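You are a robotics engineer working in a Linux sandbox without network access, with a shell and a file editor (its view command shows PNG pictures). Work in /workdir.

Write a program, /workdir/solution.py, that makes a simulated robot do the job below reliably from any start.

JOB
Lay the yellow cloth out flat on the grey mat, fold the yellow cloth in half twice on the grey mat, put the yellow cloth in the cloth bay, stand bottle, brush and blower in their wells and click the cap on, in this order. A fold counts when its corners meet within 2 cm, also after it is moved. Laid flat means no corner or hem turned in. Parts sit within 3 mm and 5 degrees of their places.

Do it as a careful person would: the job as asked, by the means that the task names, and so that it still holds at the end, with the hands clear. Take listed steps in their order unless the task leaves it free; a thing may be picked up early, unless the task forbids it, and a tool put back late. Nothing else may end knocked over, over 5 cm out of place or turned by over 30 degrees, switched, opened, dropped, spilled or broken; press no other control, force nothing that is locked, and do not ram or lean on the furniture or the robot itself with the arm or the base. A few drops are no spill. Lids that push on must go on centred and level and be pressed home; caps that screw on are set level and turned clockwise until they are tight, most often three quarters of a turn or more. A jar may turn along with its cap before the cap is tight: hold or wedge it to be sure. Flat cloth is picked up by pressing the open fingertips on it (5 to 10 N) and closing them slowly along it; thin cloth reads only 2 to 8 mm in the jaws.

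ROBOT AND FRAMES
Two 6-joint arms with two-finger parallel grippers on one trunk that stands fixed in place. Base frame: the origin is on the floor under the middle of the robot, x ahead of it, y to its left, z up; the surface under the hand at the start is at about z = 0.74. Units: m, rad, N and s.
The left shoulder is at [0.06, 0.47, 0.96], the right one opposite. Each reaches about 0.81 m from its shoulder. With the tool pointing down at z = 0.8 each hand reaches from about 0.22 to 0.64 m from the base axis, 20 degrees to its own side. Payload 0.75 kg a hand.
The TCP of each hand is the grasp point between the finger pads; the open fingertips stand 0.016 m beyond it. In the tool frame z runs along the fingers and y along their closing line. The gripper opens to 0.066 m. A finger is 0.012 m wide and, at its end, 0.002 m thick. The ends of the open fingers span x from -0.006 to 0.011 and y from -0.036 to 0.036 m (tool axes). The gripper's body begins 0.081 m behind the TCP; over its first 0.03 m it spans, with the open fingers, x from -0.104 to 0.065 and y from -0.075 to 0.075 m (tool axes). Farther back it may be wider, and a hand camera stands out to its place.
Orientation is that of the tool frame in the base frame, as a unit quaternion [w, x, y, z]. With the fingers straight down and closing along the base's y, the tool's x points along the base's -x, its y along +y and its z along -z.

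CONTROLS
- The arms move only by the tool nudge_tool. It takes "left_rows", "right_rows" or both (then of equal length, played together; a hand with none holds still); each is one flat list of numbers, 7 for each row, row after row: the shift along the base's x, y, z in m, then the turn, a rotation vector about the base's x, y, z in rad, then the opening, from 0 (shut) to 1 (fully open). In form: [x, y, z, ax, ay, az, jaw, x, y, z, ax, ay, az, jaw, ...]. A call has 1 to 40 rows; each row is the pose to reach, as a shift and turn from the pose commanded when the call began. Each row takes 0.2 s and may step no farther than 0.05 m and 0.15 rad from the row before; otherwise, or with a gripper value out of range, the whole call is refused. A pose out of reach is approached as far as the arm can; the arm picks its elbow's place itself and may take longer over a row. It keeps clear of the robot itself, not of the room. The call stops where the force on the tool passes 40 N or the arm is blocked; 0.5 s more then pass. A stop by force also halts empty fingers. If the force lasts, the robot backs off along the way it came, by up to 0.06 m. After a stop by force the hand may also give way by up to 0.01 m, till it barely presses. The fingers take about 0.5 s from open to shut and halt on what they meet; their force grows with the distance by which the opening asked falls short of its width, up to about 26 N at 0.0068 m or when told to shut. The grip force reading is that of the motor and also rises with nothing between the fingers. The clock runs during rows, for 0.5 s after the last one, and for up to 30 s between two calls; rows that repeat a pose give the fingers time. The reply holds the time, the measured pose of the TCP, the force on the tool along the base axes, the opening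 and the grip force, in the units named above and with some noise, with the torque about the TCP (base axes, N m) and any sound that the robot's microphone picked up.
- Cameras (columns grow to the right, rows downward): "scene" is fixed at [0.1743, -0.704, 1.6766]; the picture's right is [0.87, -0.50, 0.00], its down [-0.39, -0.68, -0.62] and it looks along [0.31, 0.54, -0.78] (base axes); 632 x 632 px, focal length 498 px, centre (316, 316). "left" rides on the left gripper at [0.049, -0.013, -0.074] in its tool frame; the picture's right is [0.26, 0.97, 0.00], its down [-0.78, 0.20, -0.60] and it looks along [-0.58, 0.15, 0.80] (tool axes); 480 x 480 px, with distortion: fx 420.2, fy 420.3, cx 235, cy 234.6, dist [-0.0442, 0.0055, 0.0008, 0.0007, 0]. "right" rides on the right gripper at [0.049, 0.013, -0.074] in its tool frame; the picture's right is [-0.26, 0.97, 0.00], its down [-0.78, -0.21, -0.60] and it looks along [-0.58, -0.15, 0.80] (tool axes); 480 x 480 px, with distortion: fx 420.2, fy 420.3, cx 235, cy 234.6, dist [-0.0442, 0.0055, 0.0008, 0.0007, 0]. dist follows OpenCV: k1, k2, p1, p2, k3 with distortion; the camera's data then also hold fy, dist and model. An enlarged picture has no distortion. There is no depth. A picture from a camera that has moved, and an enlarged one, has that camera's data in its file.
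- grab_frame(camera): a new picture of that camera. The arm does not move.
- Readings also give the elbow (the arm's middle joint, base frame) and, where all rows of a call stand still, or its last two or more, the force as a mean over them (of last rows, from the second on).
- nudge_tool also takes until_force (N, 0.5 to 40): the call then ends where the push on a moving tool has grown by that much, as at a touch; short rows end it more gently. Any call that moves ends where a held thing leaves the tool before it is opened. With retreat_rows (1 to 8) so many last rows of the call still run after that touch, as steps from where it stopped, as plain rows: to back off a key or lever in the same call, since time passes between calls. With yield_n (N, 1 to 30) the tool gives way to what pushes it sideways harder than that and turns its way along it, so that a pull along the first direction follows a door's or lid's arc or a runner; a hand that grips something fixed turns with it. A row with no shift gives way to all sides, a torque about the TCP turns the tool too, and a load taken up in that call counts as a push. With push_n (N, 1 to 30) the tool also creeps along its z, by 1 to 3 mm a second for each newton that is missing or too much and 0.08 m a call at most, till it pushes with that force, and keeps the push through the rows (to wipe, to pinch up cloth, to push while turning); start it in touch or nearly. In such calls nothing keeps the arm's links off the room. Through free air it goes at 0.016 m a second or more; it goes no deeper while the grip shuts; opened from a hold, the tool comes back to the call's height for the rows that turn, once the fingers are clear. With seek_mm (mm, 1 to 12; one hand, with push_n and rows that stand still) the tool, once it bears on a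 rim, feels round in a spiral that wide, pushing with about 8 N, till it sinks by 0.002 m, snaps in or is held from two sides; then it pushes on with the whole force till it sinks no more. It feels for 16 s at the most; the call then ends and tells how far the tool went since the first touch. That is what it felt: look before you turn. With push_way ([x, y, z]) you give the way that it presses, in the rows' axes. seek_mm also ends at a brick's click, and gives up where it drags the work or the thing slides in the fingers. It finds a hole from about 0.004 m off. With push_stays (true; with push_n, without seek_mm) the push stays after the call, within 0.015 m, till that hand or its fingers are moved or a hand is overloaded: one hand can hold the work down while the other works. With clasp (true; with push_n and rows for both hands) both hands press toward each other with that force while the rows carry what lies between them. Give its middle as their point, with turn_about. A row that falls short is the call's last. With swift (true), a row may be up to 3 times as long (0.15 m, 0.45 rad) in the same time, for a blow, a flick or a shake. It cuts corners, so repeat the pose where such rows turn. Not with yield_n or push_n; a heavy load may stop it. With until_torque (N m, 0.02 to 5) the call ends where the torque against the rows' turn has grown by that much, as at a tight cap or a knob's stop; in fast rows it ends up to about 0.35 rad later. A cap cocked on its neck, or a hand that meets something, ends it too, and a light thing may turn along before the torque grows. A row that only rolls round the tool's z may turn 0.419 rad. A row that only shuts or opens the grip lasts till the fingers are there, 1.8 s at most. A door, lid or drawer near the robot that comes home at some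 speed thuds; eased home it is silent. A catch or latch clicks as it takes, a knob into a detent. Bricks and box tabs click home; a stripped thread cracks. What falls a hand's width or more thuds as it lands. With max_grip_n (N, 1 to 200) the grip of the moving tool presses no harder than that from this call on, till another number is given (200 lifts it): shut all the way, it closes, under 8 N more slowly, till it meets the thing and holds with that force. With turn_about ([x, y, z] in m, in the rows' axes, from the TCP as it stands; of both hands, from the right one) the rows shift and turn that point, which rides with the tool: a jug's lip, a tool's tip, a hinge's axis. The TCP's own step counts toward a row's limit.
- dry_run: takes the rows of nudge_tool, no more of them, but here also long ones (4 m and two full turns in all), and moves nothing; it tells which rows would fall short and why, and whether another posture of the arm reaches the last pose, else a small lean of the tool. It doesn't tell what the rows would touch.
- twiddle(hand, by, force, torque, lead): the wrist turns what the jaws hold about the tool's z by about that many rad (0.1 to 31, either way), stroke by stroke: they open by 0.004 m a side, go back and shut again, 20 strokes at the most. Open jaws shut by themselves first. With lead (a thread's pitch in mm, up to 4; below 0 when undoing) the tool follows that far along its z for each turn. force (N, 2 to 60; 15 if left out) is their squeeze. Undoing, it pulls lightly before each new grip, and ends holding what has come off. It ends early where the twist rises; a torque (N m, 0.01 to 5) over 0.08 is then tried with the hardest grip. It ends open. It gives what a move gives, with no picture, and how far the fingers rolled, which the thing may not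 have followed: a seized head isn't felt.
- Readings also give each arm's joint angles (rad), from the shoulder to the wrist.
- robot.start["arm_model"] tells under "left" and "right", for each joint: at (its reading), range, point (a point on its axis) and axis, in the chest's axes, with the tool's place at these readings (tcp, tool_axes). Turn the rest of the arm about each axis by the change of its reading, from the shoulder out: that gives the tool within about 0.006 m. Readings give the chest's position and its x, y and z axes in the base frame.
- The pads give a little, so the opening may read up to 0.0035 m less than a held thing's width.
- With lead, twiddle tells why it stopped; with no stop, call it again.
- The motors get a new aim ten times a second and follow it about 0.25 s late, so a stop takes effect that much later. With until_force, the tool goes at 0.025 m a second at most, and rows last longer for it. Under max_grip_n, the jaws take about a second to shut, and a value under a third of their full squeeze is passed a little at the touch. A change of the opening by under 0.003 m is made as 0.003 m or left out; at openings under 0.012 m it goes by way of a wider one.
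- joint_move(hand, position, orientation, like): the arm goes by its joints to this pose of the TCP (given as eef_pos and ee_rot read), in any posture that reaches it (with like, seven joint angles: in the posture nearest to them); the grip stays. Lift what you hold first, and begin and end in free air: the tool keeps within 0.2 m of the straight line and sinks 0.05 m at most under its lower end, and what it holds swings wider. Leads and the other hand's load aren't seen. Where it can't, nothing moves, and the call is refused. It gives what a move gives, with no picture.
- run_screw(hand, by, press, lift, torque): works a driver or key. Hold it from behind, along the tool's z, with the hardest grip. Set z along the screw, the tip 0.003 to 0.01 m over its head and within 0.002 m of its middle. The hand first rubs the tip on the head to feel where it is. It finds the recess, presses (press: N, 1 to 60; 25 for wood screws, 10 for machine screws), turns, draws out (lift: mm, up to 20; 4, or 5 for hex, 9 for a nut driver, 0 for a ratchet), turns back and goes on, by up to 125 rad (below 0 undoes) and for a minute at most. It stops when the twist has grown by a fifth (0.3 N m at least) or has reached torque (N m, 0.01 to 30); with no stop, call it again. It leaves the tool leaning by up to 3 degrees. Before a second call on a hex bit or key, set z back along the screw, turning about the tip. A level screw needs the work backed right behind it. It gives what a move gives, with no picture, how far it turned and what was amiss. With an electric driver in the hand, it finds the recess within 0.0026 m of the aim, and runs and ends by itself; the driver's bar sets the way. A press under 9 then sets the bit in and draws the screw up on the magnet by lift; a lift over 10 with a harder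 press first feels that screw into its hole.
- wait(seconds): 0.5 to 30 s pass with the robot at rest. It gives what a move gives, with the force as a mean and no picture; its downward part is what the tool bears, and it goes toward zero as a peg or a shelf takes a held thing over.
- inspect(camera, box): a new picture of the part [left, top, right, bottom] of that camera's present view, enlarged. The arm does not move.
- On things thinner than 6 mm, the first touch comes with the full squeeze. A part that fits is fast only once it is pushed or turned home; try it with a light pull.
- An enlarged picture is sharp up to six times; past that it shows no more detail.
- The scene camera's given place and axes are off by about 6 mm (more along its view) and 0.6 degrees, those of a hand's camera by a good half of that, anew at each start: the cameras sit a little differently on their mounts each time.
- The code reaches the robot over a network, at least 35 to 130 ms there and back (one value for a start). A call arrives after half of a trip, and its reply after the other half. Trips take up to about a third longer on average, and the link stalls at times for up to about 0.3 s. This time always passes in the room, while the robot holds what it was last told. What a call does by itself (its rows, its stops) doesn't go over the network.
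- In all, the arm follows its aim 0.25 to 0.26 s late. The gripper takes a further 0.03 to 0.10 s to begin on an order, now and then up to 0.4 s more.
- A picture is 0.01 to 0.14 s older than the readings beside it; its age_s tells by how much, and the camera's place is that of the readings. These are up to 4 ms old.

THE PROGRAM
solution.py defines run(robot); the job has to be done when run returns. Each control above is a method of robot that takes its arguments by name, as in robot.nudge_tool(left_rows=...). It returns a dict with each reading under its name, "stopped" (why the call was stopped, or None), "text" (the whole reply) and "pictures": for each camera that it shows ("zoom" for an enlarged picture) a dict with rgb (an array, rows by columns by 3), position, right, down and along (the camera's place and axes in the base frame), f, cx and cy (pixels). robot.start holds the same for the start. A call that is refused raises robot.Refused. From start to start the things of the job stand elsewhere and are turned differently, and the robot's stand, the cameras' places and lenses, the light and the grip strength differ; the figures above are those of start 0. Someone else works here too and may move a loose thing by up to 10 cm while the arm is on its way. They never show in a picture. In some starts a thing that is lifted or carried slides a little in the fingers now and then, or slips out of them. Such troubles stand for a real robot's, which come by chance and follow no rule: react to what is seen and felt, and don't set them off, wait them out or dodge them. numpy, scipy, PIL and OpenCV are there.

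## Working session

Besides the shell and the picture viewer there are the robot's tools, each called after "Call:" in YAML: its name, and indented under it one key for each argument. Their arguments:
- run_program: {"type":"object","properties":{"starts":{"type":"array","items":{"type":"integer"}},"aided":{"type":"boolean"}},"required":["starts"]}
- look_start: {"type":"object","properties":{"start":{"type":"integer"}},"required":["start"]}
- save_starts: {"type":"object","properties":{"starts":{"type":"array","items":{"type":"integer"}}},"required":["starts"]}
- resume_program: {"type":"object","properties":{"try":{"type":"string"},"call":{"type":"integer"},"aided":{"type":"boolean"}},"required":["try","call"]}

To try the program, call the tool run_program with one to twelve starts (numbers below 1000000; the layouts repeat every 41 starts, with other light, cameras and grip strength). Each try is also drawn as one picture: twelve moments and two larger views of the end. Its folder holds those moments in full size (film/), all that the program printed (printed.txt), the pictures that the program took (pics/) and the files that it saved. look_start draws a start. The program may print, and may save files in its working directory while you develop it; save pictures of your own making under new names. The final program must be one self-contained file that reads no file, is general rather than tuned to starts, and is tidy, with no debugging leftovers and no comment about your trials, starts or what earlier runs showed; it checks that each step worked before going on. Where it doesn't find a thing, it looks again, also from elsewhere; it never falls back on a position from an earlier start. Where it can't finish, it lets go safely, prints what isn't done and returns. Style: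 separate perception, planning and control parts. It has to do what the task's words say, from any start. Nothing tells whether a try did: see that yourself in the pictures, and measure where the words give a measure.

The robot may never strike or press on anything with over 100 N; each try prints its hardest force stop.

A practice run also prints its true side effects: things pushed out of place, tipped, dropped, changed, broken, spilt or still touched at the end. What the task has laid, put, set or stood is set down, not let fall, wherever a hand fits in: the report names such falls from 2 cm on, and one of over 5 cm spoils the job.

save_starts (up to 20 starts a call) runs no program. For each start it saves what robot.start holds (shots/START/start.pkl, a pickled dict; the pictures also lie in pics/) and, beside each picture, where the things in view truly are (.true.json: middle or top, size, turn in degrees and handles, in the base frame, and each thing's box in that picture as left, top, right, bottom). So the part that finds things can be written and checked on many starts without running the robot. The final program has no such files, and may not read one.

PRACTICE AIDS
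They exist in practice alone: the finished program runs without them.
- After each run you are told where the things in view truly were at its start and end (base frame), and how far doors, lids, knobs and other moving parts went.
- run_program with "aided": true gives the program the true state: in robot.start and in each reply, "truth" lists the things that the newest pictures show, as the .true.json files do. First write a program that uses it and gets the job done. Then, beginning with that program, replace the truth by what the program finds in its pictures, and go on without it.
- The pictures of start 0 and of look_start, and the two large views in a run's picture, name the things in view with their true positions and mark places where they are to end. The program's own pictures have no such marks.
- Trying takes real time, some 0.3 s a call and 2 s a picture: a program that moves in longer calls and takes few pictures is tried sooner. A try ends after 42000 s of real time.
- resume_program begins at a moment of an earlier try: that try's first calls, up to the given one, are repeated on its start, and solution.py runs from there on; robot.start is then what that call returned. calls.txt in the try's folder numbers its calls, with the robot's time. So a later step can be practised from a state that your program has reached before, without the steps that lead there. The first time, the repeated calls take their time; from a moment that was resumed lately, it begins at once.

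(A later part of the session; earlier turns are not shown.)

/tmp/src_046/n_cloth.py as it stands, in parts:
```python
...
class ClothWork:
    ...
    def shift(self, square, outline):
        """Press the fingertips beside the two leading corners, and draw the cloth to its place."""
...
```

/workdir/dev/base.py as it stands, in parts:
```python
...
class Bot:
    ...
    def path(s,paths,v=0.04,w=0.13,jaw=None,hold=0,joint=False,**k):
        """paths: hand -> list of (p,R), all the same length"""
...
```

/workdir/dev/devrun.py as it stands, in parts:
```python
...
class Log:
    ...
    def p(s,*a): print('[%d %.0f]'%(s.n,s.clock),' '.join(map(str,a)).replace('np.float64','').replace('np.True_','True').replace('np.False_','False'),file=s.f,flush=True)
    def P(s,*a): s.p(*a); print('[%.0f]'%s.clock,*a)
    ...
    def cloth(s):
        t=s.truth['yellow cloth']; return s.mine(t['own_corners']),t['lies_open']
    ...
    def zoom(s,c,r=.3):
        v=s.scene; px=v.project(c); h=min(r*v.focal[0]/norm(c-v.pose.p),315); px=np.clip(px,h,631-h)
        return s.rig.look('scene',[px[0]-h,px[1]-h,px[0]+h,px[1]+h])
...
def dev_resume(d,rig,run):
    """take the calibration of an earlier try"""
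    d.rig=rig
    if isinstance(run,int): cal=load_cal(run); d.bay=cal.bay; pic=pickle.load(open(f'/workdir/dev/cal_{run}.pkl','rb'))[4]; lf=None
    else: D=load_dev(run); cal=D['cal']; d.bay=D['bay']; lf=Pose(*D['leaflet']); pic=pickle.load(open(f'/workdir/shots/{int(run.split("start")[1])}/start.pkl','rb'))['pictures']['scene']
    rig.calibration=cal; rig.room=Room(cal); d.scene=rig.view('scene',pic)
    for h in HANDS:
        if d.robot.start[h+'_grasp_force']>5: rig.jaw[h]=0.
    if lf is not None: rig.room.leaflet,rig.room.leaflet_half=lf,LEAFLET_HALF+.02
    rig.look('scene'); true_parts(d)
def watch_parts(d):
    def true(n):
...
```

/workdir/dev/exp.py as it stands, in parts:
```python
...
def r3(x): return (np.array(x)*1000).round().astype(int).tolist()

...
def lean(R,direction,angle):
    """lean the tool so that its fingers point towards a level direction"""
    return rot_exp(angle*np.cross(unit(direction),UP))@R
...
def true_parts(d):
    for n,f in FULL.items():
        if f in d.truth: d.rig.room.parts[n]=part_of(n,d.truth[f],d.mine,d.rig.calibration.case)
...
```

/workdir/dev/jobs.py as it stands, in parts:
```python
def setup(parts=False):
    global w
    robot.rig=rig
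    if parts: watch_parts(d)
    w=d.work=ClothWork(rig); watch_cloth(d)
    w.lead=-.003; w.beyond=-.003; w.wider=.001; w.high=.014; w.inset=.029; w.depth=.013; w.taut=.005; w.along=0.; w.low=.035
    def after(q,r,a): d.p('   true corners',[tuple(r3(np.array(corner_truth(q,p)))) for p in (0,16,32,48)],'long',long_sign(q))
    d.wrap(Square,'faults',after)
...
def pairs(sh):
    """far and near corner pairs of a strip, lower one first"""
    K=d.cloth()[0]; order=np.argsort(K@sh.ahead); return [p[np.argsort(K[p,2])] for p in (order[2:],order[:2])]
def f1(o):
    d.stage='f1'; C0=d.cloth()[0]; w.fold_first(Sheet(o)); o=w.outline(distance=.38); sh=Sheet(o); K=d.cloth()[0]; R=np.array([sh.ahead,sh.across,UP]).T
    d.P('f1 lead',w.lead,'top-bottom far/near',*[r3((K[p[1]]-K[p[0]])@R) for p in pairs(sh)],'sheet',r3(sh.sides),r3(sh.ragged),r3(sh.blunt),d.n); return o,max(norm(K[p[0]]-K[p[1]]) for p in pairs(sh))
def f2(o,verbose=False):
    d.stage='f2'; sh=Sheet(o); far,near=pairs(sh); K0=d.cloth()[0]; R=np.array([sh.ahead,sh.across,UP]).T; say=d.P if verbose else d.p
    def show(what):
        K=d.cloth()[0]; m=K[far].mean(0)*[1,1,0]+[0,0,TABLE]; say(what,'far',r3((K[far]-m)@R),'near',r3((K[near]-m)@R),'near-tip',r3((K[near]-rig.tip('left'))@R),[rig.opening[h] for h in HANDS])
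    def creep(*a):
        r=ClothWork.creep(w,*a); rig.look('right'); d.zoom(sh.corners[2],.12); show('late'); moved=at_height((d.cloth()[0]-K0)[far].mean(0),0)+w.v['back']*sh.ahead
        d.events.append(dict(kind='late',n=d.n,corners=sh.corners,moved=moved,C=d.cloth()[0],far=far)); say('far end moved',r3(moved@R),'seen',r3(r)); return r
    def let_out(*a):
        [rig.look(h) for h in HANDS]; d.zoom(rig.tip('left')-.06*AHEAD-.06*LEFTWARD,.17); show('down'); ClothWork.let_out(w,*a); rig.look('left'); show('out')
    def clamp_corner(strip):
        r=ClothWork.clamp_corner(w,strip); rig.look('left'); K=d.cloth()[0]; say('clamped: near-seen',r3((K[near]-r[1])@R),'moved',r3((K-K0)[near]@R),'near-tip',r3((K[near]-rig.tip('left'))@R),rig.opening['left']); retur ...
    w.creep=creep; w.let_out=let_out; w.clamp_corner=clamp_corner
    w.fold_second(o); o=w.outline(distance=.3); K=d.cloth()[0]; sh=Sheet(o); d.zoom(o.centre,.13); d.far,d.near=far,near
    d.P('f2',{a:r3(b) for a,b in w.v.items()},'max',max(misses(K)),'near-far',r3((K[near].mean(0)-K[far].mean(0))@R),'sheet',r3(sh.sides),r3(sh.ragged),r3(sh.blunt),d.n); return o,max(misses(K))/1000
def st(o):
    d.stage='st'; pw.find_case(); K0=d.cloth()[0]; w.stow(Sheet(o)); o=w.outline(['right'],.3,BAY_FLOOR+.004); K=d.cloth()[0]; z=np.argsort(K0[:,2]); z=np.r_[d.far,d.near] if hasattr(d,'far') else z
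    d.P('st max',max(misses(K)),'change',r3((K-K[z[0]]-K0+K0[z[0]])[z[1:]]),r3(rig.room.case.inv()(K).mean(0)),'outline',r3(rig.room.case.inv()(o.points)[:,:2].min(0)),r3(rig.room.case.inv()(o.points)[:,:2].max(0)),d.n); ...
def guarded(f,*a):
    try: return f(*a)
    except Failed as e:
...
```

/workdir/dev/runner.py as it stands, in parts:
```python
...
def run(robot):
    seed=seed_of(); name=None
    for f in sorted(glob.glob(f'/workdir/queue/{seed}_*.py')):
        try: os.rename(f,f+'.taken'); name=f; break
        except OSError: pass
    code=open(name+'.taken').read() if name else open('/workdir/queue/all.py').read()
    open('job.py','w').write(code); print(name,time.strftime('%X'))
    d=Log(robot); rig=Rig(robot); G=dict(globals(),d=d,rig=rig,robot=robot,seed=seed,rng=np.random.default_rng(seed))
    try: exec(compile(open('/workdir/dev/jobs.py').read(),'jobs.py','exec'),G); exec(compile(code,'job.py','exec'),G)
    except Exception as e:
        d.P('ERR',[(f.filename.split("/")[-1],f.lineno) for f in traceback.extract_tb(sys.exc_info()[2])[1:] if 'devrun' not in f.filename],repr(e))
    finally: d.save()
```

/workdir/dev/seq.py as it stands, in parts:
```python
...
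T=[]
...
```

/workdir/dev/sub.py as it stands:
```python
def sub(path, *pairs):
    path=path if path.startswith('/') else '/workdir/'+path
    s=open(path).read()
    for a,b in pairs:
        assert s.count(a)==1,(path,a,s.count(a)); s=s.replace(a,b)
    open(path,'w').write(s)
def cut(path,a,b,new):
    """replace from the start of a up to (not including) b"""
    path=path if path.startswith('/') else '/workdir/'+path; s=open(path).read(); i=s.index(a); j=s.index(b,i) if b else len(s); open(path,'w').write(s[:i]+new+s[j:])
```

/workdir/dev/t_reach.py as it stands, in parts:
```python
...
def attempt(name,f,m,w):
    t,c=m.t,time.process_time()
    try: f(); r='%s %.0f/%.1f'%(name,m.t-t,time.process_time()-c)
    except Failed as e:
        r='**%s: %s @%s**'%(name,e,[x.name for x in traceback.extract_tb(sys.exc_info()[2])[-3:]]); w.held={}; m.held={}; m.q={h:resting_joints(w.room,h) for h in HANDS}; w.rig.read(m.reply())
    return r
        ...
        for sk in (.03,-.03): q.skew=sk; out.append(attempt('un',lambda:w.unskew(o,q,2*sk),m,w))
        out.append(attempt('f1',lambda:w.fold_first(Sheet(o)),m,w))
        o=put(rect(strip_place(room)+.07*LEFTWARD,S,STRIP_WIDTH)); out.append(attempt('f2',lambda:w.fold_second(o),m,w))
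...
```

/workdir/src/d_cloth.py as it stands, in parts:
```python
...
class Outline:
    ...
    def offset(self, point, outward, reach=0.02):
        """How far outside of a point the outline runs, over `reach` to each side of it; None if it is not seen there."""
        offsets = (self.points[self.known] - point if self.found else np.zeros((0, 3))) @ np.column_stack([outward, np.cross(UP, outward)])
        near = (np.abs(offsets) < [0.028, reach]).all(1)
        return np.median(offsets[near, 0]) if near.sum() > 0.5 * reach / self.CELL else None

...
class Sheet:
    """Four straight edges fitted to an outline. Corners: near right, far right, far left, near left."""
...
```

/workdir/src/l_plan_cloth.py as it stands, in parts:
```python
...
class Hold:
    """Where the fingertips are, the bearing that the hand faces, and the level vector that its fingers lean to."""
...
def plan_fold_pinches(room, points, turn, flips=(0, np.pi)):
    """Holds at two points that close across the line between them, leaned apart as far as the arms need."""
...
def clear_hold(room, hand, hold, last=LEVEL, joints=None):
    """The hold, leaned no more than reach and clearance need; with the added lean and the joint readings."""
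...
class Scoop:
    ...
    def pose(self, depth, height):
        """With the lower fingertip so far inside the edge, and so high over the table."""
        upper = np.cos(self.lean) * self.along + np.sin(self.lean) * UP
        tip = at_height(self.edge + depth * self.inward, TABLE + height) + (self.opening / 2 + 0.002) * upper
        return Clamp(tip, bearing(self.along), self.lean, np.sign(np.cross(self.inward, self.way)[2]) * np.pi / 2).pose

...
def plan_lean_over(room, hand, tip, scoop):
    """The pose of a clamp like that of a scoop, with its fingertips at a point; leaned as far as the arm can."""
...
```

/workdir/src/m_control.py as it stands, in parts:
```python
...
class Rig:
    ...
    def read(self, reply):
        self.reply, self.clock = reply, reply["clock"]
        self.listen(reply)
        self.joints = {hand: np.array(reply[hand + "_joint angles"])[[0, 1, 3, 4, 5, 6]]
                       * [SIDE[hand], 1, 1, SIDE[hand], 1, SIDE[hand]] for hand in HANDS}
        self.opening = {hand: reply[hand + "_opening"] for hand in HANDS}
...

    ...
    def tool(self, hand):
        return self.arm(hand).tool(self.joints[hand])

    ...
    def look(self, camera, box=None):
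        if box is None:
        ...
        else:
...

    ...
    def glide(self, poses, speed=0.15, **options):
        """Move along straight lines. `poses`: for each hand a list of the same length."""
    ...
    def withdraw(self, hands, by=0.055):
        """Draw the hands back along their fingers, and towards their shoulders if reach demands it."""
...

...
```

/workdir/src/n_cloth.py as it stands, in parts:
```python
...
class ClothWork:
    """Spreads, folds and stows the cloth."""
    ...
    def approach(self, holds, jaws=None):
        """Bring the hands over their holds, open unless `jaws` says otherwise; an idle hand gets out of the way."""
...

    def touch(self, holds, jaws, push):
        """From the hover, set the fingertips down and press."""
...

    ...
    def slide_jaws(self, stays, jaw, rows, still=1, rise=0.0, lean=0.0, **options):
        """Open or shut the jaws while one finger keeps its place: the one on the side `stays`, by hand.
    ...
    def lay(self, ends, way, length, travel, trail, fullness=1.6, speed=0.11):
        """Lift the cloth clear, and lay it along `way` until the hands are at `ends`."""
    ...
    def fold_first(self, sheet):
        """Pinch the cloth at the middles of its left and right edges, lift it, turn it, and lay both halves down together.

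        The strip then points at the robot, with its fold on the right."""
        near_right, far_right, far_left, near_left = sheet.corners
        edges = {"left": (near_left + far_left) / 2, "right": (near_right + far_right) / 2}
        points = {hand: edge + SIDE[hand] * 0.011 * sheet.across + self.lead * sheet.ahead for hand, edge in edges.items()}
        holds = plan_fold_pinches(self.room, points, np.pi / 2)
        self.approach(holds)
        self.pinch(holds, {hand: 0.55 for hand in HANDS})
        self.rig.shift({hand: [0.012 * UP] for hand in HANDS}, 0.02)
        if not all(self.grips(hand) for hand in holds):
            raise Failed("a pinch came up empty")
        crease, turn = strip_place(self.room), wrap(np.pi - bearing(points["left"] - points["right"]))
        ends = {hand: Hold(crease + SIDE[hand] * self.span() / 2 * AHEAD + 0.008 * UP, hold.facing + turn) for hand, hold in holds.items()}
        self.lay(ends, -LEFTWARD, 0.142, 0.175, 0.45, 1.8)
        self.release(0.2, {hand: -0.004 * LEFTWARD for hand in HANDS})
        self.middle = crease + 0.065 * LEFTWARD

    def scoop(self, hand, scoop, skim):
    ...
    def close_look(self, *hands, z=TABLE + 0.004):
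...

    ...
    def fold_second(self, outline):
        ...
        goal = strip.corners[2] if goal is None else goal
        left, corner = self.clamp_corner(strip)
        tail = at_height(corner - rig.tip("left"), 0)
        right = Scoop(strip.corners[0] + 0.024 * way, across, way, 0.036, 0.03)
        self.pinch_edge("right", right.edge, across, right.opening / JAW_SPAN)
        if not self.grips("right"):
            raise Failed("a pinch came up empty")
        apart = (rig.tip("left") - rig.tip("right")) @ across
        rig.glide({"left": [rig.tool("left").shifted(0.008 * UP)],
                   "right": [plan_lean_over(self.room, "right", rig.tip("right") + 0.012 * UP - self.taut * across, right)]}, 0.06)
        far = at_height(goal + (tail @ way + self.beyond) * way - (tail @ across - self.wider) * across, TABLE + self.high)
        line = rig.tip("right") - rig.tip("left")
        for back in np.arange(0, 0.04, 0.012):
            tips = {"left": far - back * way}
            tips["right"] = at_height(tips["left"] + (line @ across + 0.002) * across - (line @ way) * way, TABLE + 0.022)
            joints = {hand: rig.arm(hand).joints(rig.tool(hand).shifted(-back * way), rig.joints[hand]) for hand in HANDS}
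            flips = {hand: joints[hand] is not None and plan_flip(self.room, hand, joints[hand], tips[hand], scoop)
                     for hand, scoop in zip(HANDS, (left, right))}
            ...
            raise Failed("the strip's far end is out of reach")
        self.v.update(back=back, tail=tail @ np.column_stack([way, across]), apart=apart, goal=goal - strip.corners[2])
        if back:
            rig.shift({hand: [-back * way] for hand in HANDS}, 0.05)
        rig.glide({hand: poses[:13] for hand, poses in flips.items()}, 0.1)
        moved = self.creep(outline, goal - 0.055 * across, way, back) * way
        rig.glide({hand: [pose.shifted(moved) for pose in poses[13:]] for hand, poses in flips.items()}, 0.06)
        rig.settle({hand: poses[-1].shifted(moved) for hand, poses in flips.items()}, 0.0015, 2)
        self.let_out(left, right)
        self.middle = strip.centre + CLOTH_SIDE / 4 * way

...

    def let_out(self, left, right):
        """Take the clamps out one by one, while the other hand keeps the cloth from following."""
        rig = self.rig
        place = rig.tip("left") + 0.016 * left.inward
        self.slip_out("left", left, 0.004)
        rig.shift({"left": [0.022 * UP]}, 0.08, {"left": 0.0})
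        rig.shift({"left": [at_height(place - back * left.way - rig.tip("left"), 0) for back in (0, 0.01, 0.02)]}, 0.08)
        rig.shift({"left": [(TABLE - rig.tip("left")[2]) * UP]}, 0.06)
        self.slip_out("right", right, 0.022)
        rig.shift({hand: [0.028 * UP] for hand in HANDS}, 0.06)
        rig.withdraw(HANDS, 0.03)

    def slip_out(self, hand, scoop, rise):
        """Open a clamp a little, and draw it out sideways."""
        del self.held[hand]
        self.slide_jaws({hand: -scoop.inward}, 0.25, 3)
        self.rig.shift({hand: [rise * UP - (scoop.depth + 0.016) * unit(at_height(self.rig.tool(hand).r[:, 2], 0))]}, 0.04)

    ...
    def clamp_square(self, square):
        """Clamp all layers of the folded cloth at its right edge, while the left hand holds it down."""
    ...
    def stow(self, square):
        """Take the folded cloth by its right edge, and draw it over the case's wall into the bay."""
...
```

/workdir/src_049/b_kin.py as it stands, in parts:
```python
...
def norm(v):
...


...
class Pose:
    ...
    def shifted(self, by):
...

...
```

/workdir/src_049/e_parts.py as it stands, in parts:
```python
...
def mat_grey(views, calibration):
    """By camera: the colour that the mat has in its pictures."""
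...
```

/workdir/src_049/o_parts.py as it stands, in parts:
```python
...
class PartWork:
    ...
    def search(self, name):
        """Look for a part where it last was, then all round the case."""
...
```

```bash
cd /workdir/dev; cat seq.py; grep -v "true corners" ../runs/050_start3/log.txt | cut -c1-200 | sed -n '14,40p'
```

```text
"""python seq.py out RUN from to cols size"""
import sys; sys.path.insert(0,'/workdir/dev')
from devrun import *
T=[]
for a in sys.argv[4:]:
    run,lo,hi=a.split(':')[:3]; cams=(a.split(':')+['lrs'])[3]; D=load_dev(run.replace('_','_start'))
    T+=[(e['v'].rgb,f"{run} {e['clock']:.0f} {e['v'].camera}") for e in D['L'] if float(lo)<=e['clock']<=float(hi) and e['v'].camera[0] in cams]
montage([t[0] for t in T],sys.argv[1],int(sys.argv[2]),int(sys.argv[3]),[t[1] for t in T]); print(len(T))
[42 264] outline area 0.51 ([[608, -11, 741], [604, 4, 743], [293, -3, 745], [292, -13, 741]], 0.5) [((0.89), 3, 131), ((0.36), 0, 141), ((0.77), 1, 2), ((1.0), 2, 2)]
[42 264]    sheet [323, 166, 314, 145] ragged 6 blunt [6, 9, 3, 1]
[42 264] f1 lead -0.003 top-bottom far/near [-3, 15, 2] [2, 10, 4] sheet [323, 166, 314, 145] 6 [6, 9, 3, 1] 42
[56 286] scooped left [317, -22, 747] 0.0028 ([[609, -12, 741], [605, 4, 743], [300, -6, 761], [299, -9, 746]], 0.49)
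[62 290] clamped: near-seen [[7, -3, 6], [7, -3, 21]] moved [[9, 7, 5], [8, -2, 16]] near-tip [[-16, 16, -1], [-16, 16, 14]] 0.0025
[62 290] pinch edge ([[609, -12, 741], [605, 4, 743], [301, -5, 761], [301, -5, 746]], 0.49)
[69 302] pinched {'l': (3, 24, [318, -19, 747], 0.0025), 'r': (3, 121, [320, -123, 742], 0.0025)} ([[608, -15, 741], [605, 0, 743], [301, -4, 761], [301, -3, 746]], 0.47)
[74 310] late far [[1, -8, 1], [-1, 8, 3]] near [[-47, 1, 95], [-49, 15, 97]] near-tip [[11, 3, 20], [8, 17, 22]] [0.0025, 0.0025]
[74 310] far end moved [1, -5, 0] seen -4
[79 314] down far [[1, -8, 1], [-1, 8, 3]] near [[-10, 9, 28], [-18, 22, 29]] near-tip [[19, 11, 13], [11, 25, 14]] [0.0025, 0.0025]
[82 317] slipped out left ([[609, -16, 741], [607, 0, 742], [598, 21, 741], [600, 11, 752]], 0.27)
[88 325] slipped out right ([[609, -16, 741], [607, -1, 742], [598, 21, 741], [600, 12, 752]], 0.27)
[91 328] out far [[1, -8, 1], [-1, 8, 2]] near [[-8, 21, 12], [-8, 30, 1]] near-tip [[31, 17, -27], [30, 25, -38]] [0.0, 0.0165]
[94 336] outline area 0.28 ([[609, -16, 741], [607, 0, 742], [598, 21, 741], [599, 13, 752]], 0.27) [((0.49), 0, 195), ((0.35), 0, 144), ((1.0), 2, 13), ((0.21), 2, 135)]
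[94 336]    sheet [165, 187, 156, 154] ragged 13 blunt [2, 18, 0, 8]
[95 336] f2 {'first': [1, 3, 0], 'second': [0, 0, 0], 'back': 0, 'tail': [-23, 19], 'apart': 103, 'goal': [1, 2, 0]} max 39 near-far [-8, 26, 5] sheet [165, 187, 156, 154] 13 [2, 18, 0, 8] 95
[97 340] ERR [('job.py', 2), ('jobs.py', 37), ('o_parts.py', 245), ('o_parts.py', 29), ('o_parts.py', 26), ('e_parts.py', 123)] KeyError('right')
```

```bash
cd /workdir/dev; cat > f1reg.py <<'E'
"""fold 1: pinch offsets against the result"""
import sys,re,glob,numpy as np
for f in [g for a in sys.argv[1:] for g in sorted(glob.glob(f'/workdir/runs/{a}*/log.txt'))]:
    L=open(f).read().split('\n')
    for i,l in enumerate(L):
        if ' f1 ' in l and 'top-bottom' in l:
            j=max(k for k in range(i) if '] pinch {' in L[k]); P=[np.array(eval(x),float) for x in re.findall(r"\((\[\d+, -?\d+, \d+\])",L[j])]
            def C(k): return np.array(eval(re.search(r'\(\[\[.*?\]\]',L[k])[0][1:]),float)
            seq=[(k,L[k].split('] ')[1].split()[0]) for k in range(j+1,i) if '([[' in L[k]]
            C0=C(seq[0][0]); K=C(seq[-1][0]); T=[np.array(eval(x),float) for x in re.findall(r"\d+, (\[\d+, -?\d+, \d+\]), [\d.]+\)",L[seq[0][0]])]; op=re.findall(r"\], ([\d.]+)\)",L[seq[0][0]])[:2]
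            o=np.argsort(C0[:,1]); out=[]
            for side,t in ((o[2:],T[0]),(o[:2],T[1])):
                n,fa=side[np.argsort(C0[side,0])]
                off=(np.linalg.norm((C0[fa]-t)[:2])-np.linalg.norm((C0[n]-t)[:2]))
                hang=[C(k) for k,w in seq if w=='hang']; car=[C(k) for k,w in seq if w=='carried']
                out.append('farlonger %3d hang dz %3d dy %3d laid %3d end %3d ztop %2d |'%(off,(hang[0][n]-hang[0][fa])[2] if hang else 0,(hang[0][fa]-hang[0][n])[1] if hang else 0,(car[-1][fa]-car[-1][n])[1],(K[fa]-K[n])[1],(K[fa]-K[n])[2]))
            print(f.split('/')[3].replace('_start','_').ljust(6),l.split()[3][:4],l.split()[4].ljust(7),*out,*op)
E
python f1reg.py 047 048 049 050; python seq.py /tmp/a.png 4 380 050_3:275:318
```

```text
047_17 lead 0.0     farlonger  -4 hang dz   1 dy   4 laid  10 end  11 ztop  4 | farlonger -13 hang dz  -1 dy  20 laid   4 end   4 ztop 17 | 0.0024 0.0024
047_21 lead -0.003  farlonger -27 hang dz -12 dy   8 laid  -3 end  -3 ztop  2 | farlonger  12 hang dz   0 dy  14 laid   8 end   9 ztop 12 | 0.0024 0.0024
047_23 lead 0.0     farlonger   4 hang dz   6 dy  18 laid  10 end  10 ztop 18 | farlonger -38 hang dz -19 dy   8 laid  -9 end -10 ztop  2 | 0.0022 0.0022
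047_25 lead -0.003  farlonger   8 hang dz   4 dy  16 laid   4 end   5 ztop  7 | farlonger   7 hang dz   0 dy  10 laid   7 end   7 ztop  9 | 0.008 0.0027
047_27 lead 0.0     farlonger -16 hang dz -10 dy  11 laid  -1 end  -1 ztop 13 | farlonger  -3 hang dz   4 dy   9 laid  18 end  17 ztop  4 | 0.0024 0.0024
047_3  lead 0.0     farlonger  -3 hang dz  -2 dy  19 laid   5 end   6 ztop  3 | farlonger  -4 hang dz   3 dy  13 laid  12 end  13 ztop  6 | 0.0025 0.0084
047_39 lead 0.0     farlonger   5 hang dz   7 dy  13 laid  10 end  10 ztop  8 | farlonger  -3 hang dz   3 dy  12 laid  10 end  10 ztop  9 | 0.0023 0.0022
047_9  lead 0.0     farlonger   0 hang dz   4 dy   2 laid  10 end  11 ztop  4 | farlonger  -7 hang dz   0 dy   9 laid   8 end   9 ztop  7 | 0.0023 0.0021
048_0  lead -0.0055 farlonger  14 hang dz -22 dy  22 laid  32 end  33 ztop  7 | farlonger  32 hang dz -29 dy  31 laid  23 end  24 ztop 12 | 0.0023 0.0023
048_10 lead -0.0055 farlonger  32 hang dz   7 dy   3 laid  16 end  16 ztop  0 | farlonger   3 hang dz   1 dy  12 laid   7 end   7 ztop  9 | 0.0023 0.0076
048_12 lead -0.0055 farlonger   0 hang dz  -2 dy  18 laid   9 end   9 ztop  5 | farlonger   1 hang dz  -3 dy   2 laid  11 end  13 ztop  0 | 0.0023 0.0016
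048_13 lead -0.0055 farlonger  -2 hang dz  19 dy  11 laid  29 end  32 ztop  2 | farlonger   3 hang dz  -3 dy  21 laid  10 end   9 ztop  9 | 0.002 0.0024
048_14 lead -0.0055 farlonger   3 hang dz   3 dy   8 laid  19 end  19 ztop  1 | farlonger   1 hang dz  -6 dy  27 laid   7 end  10 ztop  0 | 0.0024 0.0027
048_16 lead -0.0055 farlonger   9 hang dz  -3 dy  -6 laid   6 end   6 ztop -8 | farlonger  14 hang dz  12 dy  10 laid  16 end  16 ztop  2 | 0.0077 0.0085
048_2  lead -0.0055 farlonger  -2 hang dz   0 dy  12 laid  16 end  15 ztop  3 | farlonger  33 hang dz   8 dy  32 laid  34 end  34 ztop  4 | 0.0023 0.0023
049_0  roll 0       farlonger -11 hang dz -28 dy  21 laid -22 end -20 ztop 21 | farlonger   0 hang dz  -5 dy  12 laid   1 end   2 ztop  3 | 0.002 0.0023
049_10 roll 0       farlonger -25 hang dz -13 dy  20 laid  -7 end  -8 ztop  1 | farlonger   7 hang dz  -2 dy  15 laid  16 end  16 ztop -3 | 0.0023 0.0023
049_12 roll 0.007   farlonger  -5 hang dz  -6 dy  40 laid   0 end  -2 ztop 11 | farlonger   0 hang dz  -7 dy  10 laid  -2 end  -2 ztop  8 | 0.0023 0.0025
049_13 roll 0       farlonger -10 hang dz  -4 dy  50 laid  -1 end   1 ztop 26 | farlonger   3 hang dz  -5 dy   4 laid  -1 end  -1 ztop  0 | 0.0024 0.002
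049_2  roll 0.004   farlonger -18 hang dz  15 dy  18 laid  32 end  31 ztop 13 | farlonger -47 hang dz  12 dy  33 laid  30 end  32 ztop  9 | 0.0023 0.0027
049_4  roll 0.007   farlonger -30 hang dz  22 dy  35 laid  50 end  45 ztop  9 | farlonger -37 hang dz  27 dy  35 laid  51 end  56 ztop  3 | 0.0024 0.0022
049_5  roll 0       farlonger  -1 hang dz   4 dy  25 laid  10 end  10 ztop  5 | farlonger   0 hang dz   1 dy   5 laid   8 end  12 ztop -3 | 0.0024 0.0024
049_8  roll 0.007   farlonger   5 hang dz   1 dy  22 laid  13 end  15 ztop -1 | farlonger  -1 hang dz -29 dy  21 laid -16 end -16 ztop  3 | 0.002 0.0024
050_3  lead -0.003  farlonger   4 hang dz   1 dy  16 laid  10 end  10 ztop  4 | farlonger   1 hang dz   0 dy  21 laid  15 end  15 ztop  2 | 0.0025 0.0022
11
```

View /tmp/a.png

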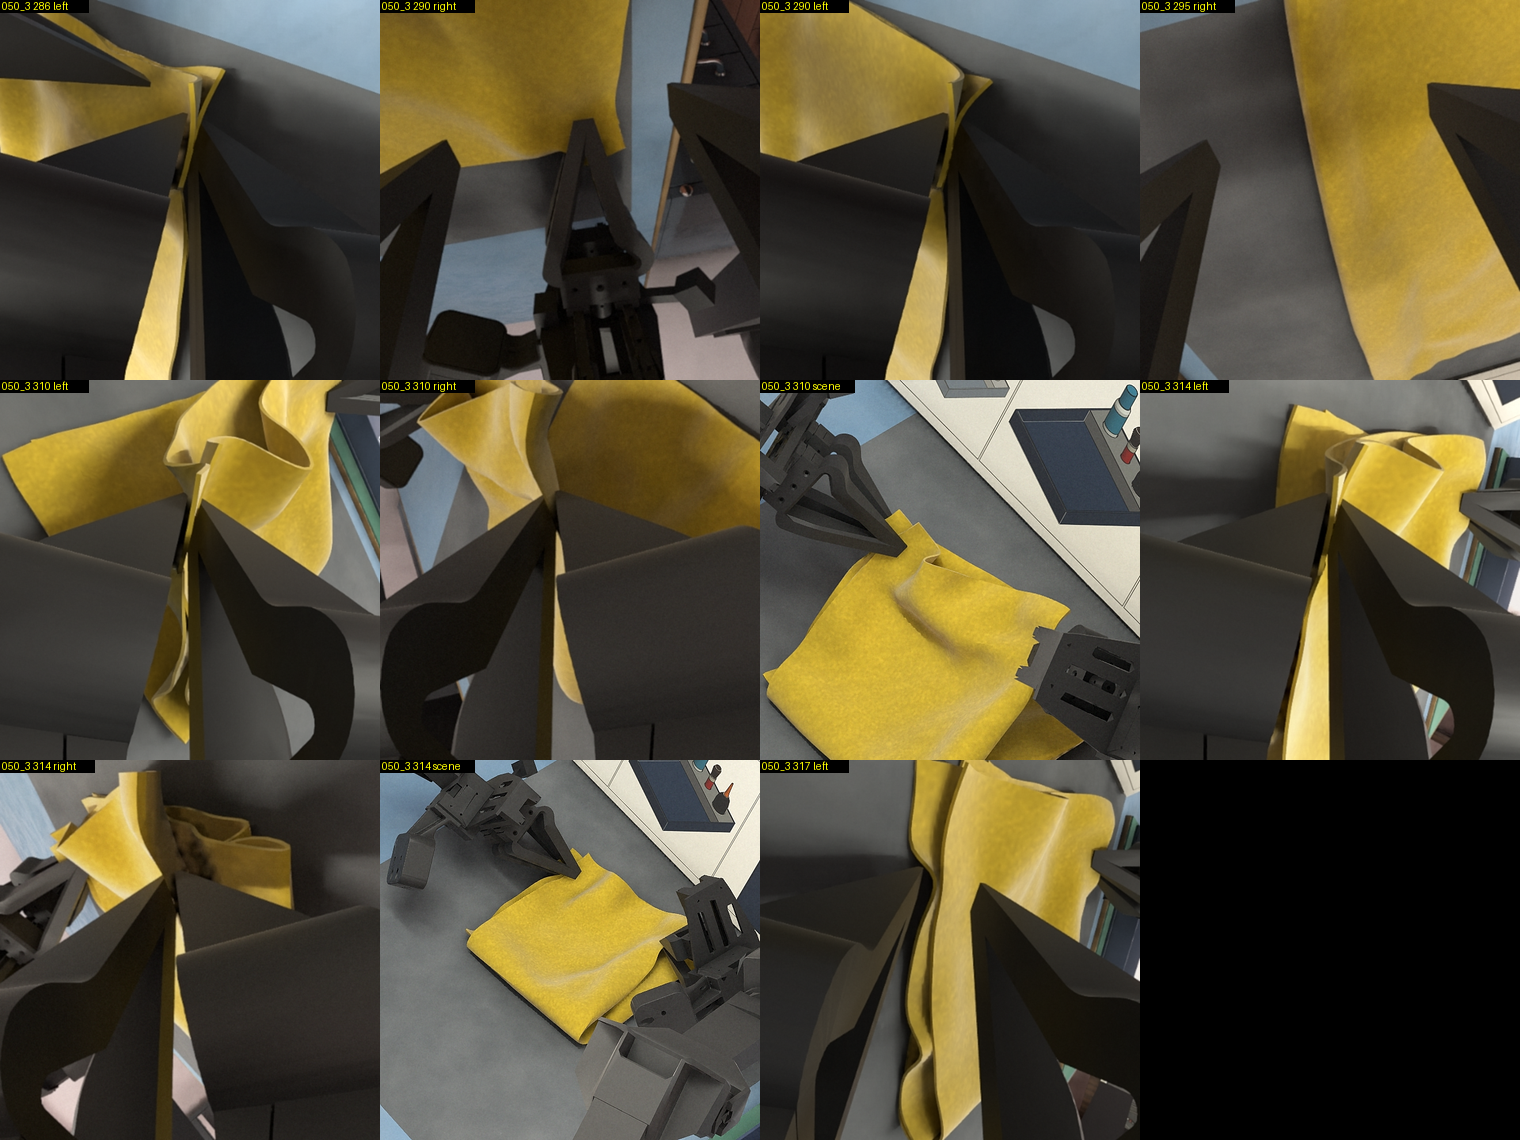

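```bash
cd /workdir; cat > /tmp/e.py <<'E'
import sys; sys.path.insert(0,'/workdir/dev')
from sub import *
sub('src/n_cloth.py',
(" + self.lead * sheet.ahead for"," for"),
("self.lay(ends, -LEFTWARD, 0.142, 0.175, 0.45, 1.8)","self.lay(ends, -LEFTWARD, 0.142, 0.175, self.trail, 1.8)"),
("""        self.middle = crease + 0.065 * LEFTWARD
""","""        self.shorten_top(crease)
        self.middle = crease + 0.065 * LEFTWARD

    def shorten_top(self, crease):
        \"\"\"The upper layer comes to lie a little beyond the lower one. A narrow pinch takes hold of it alone, and draws it back.\"\"\"
        holds = plan_fold_pinches(self.room, {hand: crease + 0.04 * LEFTWARD + SIDE[hand] * 0.13 * AHEAD for hand in HANDS}, 0.0)
        jaws = {hand: self.narrow / JAW_SPAN for hand in HANDS}
        self.approach(holds, jaws)
        self.touch(holds, jaws, 5.0)
        self.slide_jaws({hand: -LEFTWARD for hand in HANDS}, (self.narrow - self.gather) / JAW_SPAN, 4, still=2)
        self.rig.withdraw(HANDS)
"""),
("""[rig.tool("left").shifted(0.008 * UP)],
                   "right": [plan_lean_over(self.room, "right", rig.tip("right") + 0.012 * UP - self.taut * across, right)]}, 0.06)""",
"""[rig.tool("left").shifted(0.008 * UP + 0.004 * across)],
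                   "right": [plan_lean_over(self.room, "right", rig.tip("right") + 0.012 * UP - self.taut * across, right)]}, 0.06)"""),
("self.let_out(left, right)","self.let_out(left, right, goal + moved - back * way)"))
cut('src/n_cloth.py',"    def let_out(","    def slip_out(",'''    def let_out(self, left, right, corner):
        """Let the open side go, draw it back with the other hand until it is even with the corner below, and let that go too."""
        rig, way, across = self.rig, left.way, -left.inward
        self.slip_out("left", left, 0.004)
        hold = self.holds_of("left")
        pin = clear_hold(self.room, "left", hold.at(corner - 0.025 * way - 0.022 * across + 0.003 * UP, -0.6 * across), joints=rig.joints)[0]
        rig.shift({"left": [0.025 * UP]}, 0.08)
        rig.glide({"left": [pin.pose.shifted(0.055 * UP + 0.03 * across)]}, 0.1, jaws={"left": 1.0}, hold=1)
        beyond = self.close_look("left").offset(corner - 0.025 * way + 0.01 * across, across, 0.015)
        self.v.update(pull=0 if beyond is None else beyond + 0.01)
        self.pull(beyond, across)
        rig.glide({"left": [pin.pose.shifted(0.03 * UP), pin.pose.shifted(-0.003 * UP)]}, 0.06, jaws={"left": 0.0})
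        self.slip_out("right", right, 0.022)
        rig.shift({hand: [0.028 * UP] for hand in HANDS}, 0.06)
        rig.withdraw(HANDS, 0.03)

    def pull(self, beyond, across):
        if beyond is not None and beyond + 0.01 > 0.002:
            self.rig.shift({"right": [-(beyond + 0.01) * across]}, 0.03)

    def holds_of(self, hand):
        return Hold.of(hand, self.rig.tool(hand))

''')
sub('dev/jobs.py',("w.lead=-.003; w.beyond=-.003; w.wider=.001; w.high=.014; w.inset=.029; w.depth=.013; w.taut=.005;","w.trail=.45; w.narrow=.024; w.gather=.01; w.beyond=.001; w.wider=-.006; w.high=.014; w.inset=.029; w.depth=.013; w.taut=.01;"),
("d.stage='f1'; C0=d.cloth()[0]; w.fold_first(Sheet(o));","""d.stage='f1'; C0=d.cloth()[0]
    def shorten(c):
        d.zoom(c+.07*LEFTWARD,.2); K=d.cloth()[0]; ClothWork.shorten_top(w,c); d.zoom(c+.07*LEFTWARD,.2); K2=d.cloth()[0]; o=np.argsort(K[:,0]); P=[p[np.argsort(C0[p,0])] for p in (o[2:],o[:2])]; d.P1=P
        d.P('shorten',w.narrow,w.gather,'before',*[r3(K[p[1]]-K[p[0]]) for p in P],'moved bottom/top',*[r3((K2-K)[p,1]) for p in P])
    w.shorten_top=shorten; w.fold_first(Sheet(o));"""),
("'f1 lead',w.lead,","'f1 trail',w.trail,"),
("""    K=d.cloth()[0]; order=np.argsort(K@sh.ahead);""","""    if hasattr(d,'P1'): return d.P1
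    K=d.cloth()[0]; order=np.argsort(K@sh.ahead);"""),
("    w.creep=creep;","""    def pull(*a):
        show('left out'); ClothWork.pull(w,*a); rig.look('left'); show('pulled')
    w.pull=pull; w.creep=creep;"""),
("w.stow(Sheet(o)); o=w.outline","""z=np.r_[d.far,d.near]
    def clamp(sq):
        ClothWork.clamp_square(w,sq); rig.look('right'); K=d.cloth()[0]; d.P('clamped square',rig.opening['right'],'moved',r3((K-K0)[z]))
    w.clamp_square=clamp; w.stow(Sheet(o)); o=w.outline"""))
sub('dev/t_reach.py',("w.lead=-.003; w.beyond=-.003; w.wider=.001; w.high=.014; w.inset=.029; w.depth=.013; w.taut=.005;","w.trail=.8; w.narrow=.024; w.gather=.01; w.beyond=.001; w.wider=-.006; w.high=.014; w.inset=.029; w.depth=.013; w.taut=.01;"),
("out.append(attempt('f1',lambda:w.fold_first(Sheet(o)),m,w))","rl=w.release; w.release=lambda *a:(out.append([np.round(h.lean[:2],2) for h in w.holds().values()]),rl(*a)); out.append(attempt('f1',lambda:w.fold_first(Sheet(o)),m,w)); w.release=rl"))
sub('dev/devrun.py',("    rig.look('scene'); true_parts(d)","    rig.look('scene'); true_parts(d)\n    if not isinstance(run,int): cal.grey=mat_grey([e['v'] for e in D['L'] if e['stage']=='start'][:12],cal)"))
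E
python /tmp/e.py; cd dev; timeout 550 python t_reach.py 0125 01 2>&1 | cut -c1-400
```

```text
(0.473, -0.47) (0.26, 0, 0) [0.451 0.472 0.445] flip 20/0.8 [0.612 0.068] lay 23/0.7 draw+ 14/0.2 un 11/0.2 un 13/0.2 **f1: the left hand cannot hold the cloth there @['carry', 'plan_carry', 'clear_hold']** **f2: a pose is out of reach @['fold_second', 'let_out', 'glide']** st 28/0.3
(0.473, -0.47) (0.17, 0.01, 6) [0.451 0.462 0.445] flip 20/0.8 [0.602 0.068] **lay: the corner is no longer there @['<lambda>', 'spread_once', 'pinch_tips']** draw+ 13/0.2 un 11/0.2 un 13/0.2 **f1: the left hand cannot hold the cloth there @['carry', 'plan_carry', 'clear_hold']** **f2: a pose is out of reach @['fold_second', 'let_out', 'glide']** st 28/0.3
(0.423, -0.42) (0.26, 0, 0) [0.401 0.465 0.44 ] flip 21/0.6 [0.612 0.103] lay 23/0.7 draw+ 18/0.3 un 13/0.2 un 13/0.2 **f1: the left hand cannot hold the cloth there @['carry', 'plan_carry', 'clear_hold']** **f2: the left hand cannot hold the cloth there @['fold_second', 'let_out', 'clear_hold']** st 27/0.3
(0.423, -0.42) (0.17, 0.01, 6) [0.401 0.413 0.405] flip 21/0.8 [0.554 0.103] lay 22/0.7 draw+ 16/0.1 un 11/0.1 un 13/0.1 [array([-0.01, -0.32]), array([0.15, 0.78])] **f1: the cloth is out of reach @['fold_first', 'shorten_top', 'plan_fold_pinches']** **f2: a pose is out of reach @['fold_second', 'let_out', 'glide']** st 27/0.3
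(0.423, -0.52) (0.26, 0, 0) [0.401 0.435 0.44 ] flip 21/0.7 [0.597 0.018] lay 23/0.7 draw+ 14/0.2 un 11/0.1 un 14/0.2 **f1: the left hand cannot hold the cloth there @['carry', 'plan_carry', 'clear_hold']** **f2: the left hand cannot hold the cloth there @['fold_second', 'let_out', 'clear_hold']** st 28/0.3
(0.423, -0.52) (0.17, 0.01, 6) [0.401 0.411 0.405] flip 21/0.7 [0.552 0.018] lay 21/0.6 draw+ 13/0.2 un 11/0.1 un 13/0.2 [array([-0.01, -0.33]), array([0.23, 0.78])] **f1: the cloth is out of reach @['fold_first', 'shorten_top', 'plan_fold_pinches']** **f2: a pose is out of reach @['fold_second', 'let_out', 'glide']** st 28/0.3
(0.473, -0.37) (0.26, 0, 0) [0.451 0.515 0.445] flip 21/0.7 [0.612 0.103] lay 23/0.6 draw+ 19/0.3 un 12/0.2 un 14/0.2 **f1: the left hand cannot hold the cloth there @['carry', 'plan_carry', 'clear_hold']** **f2: a pose is out of reach @['fold_second', 'let_out', 'glide']** st 27/0.3
(0.473, -0.37) (0.17, 0.01, 6) [0.451 0.465 0.445] flip 20/0.8 [0.609 0.103] lay 22/0.7 draw+ 16/0.2 un 13/0.2 un 13/0.2 **f1: the left hand cannot hold the cloth there @['carry', 'plan_carry', 'clear_hold']** **f2: a pose is out of reach @['fold_second', 'let_out', 'glide']** st 27/0.2
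```

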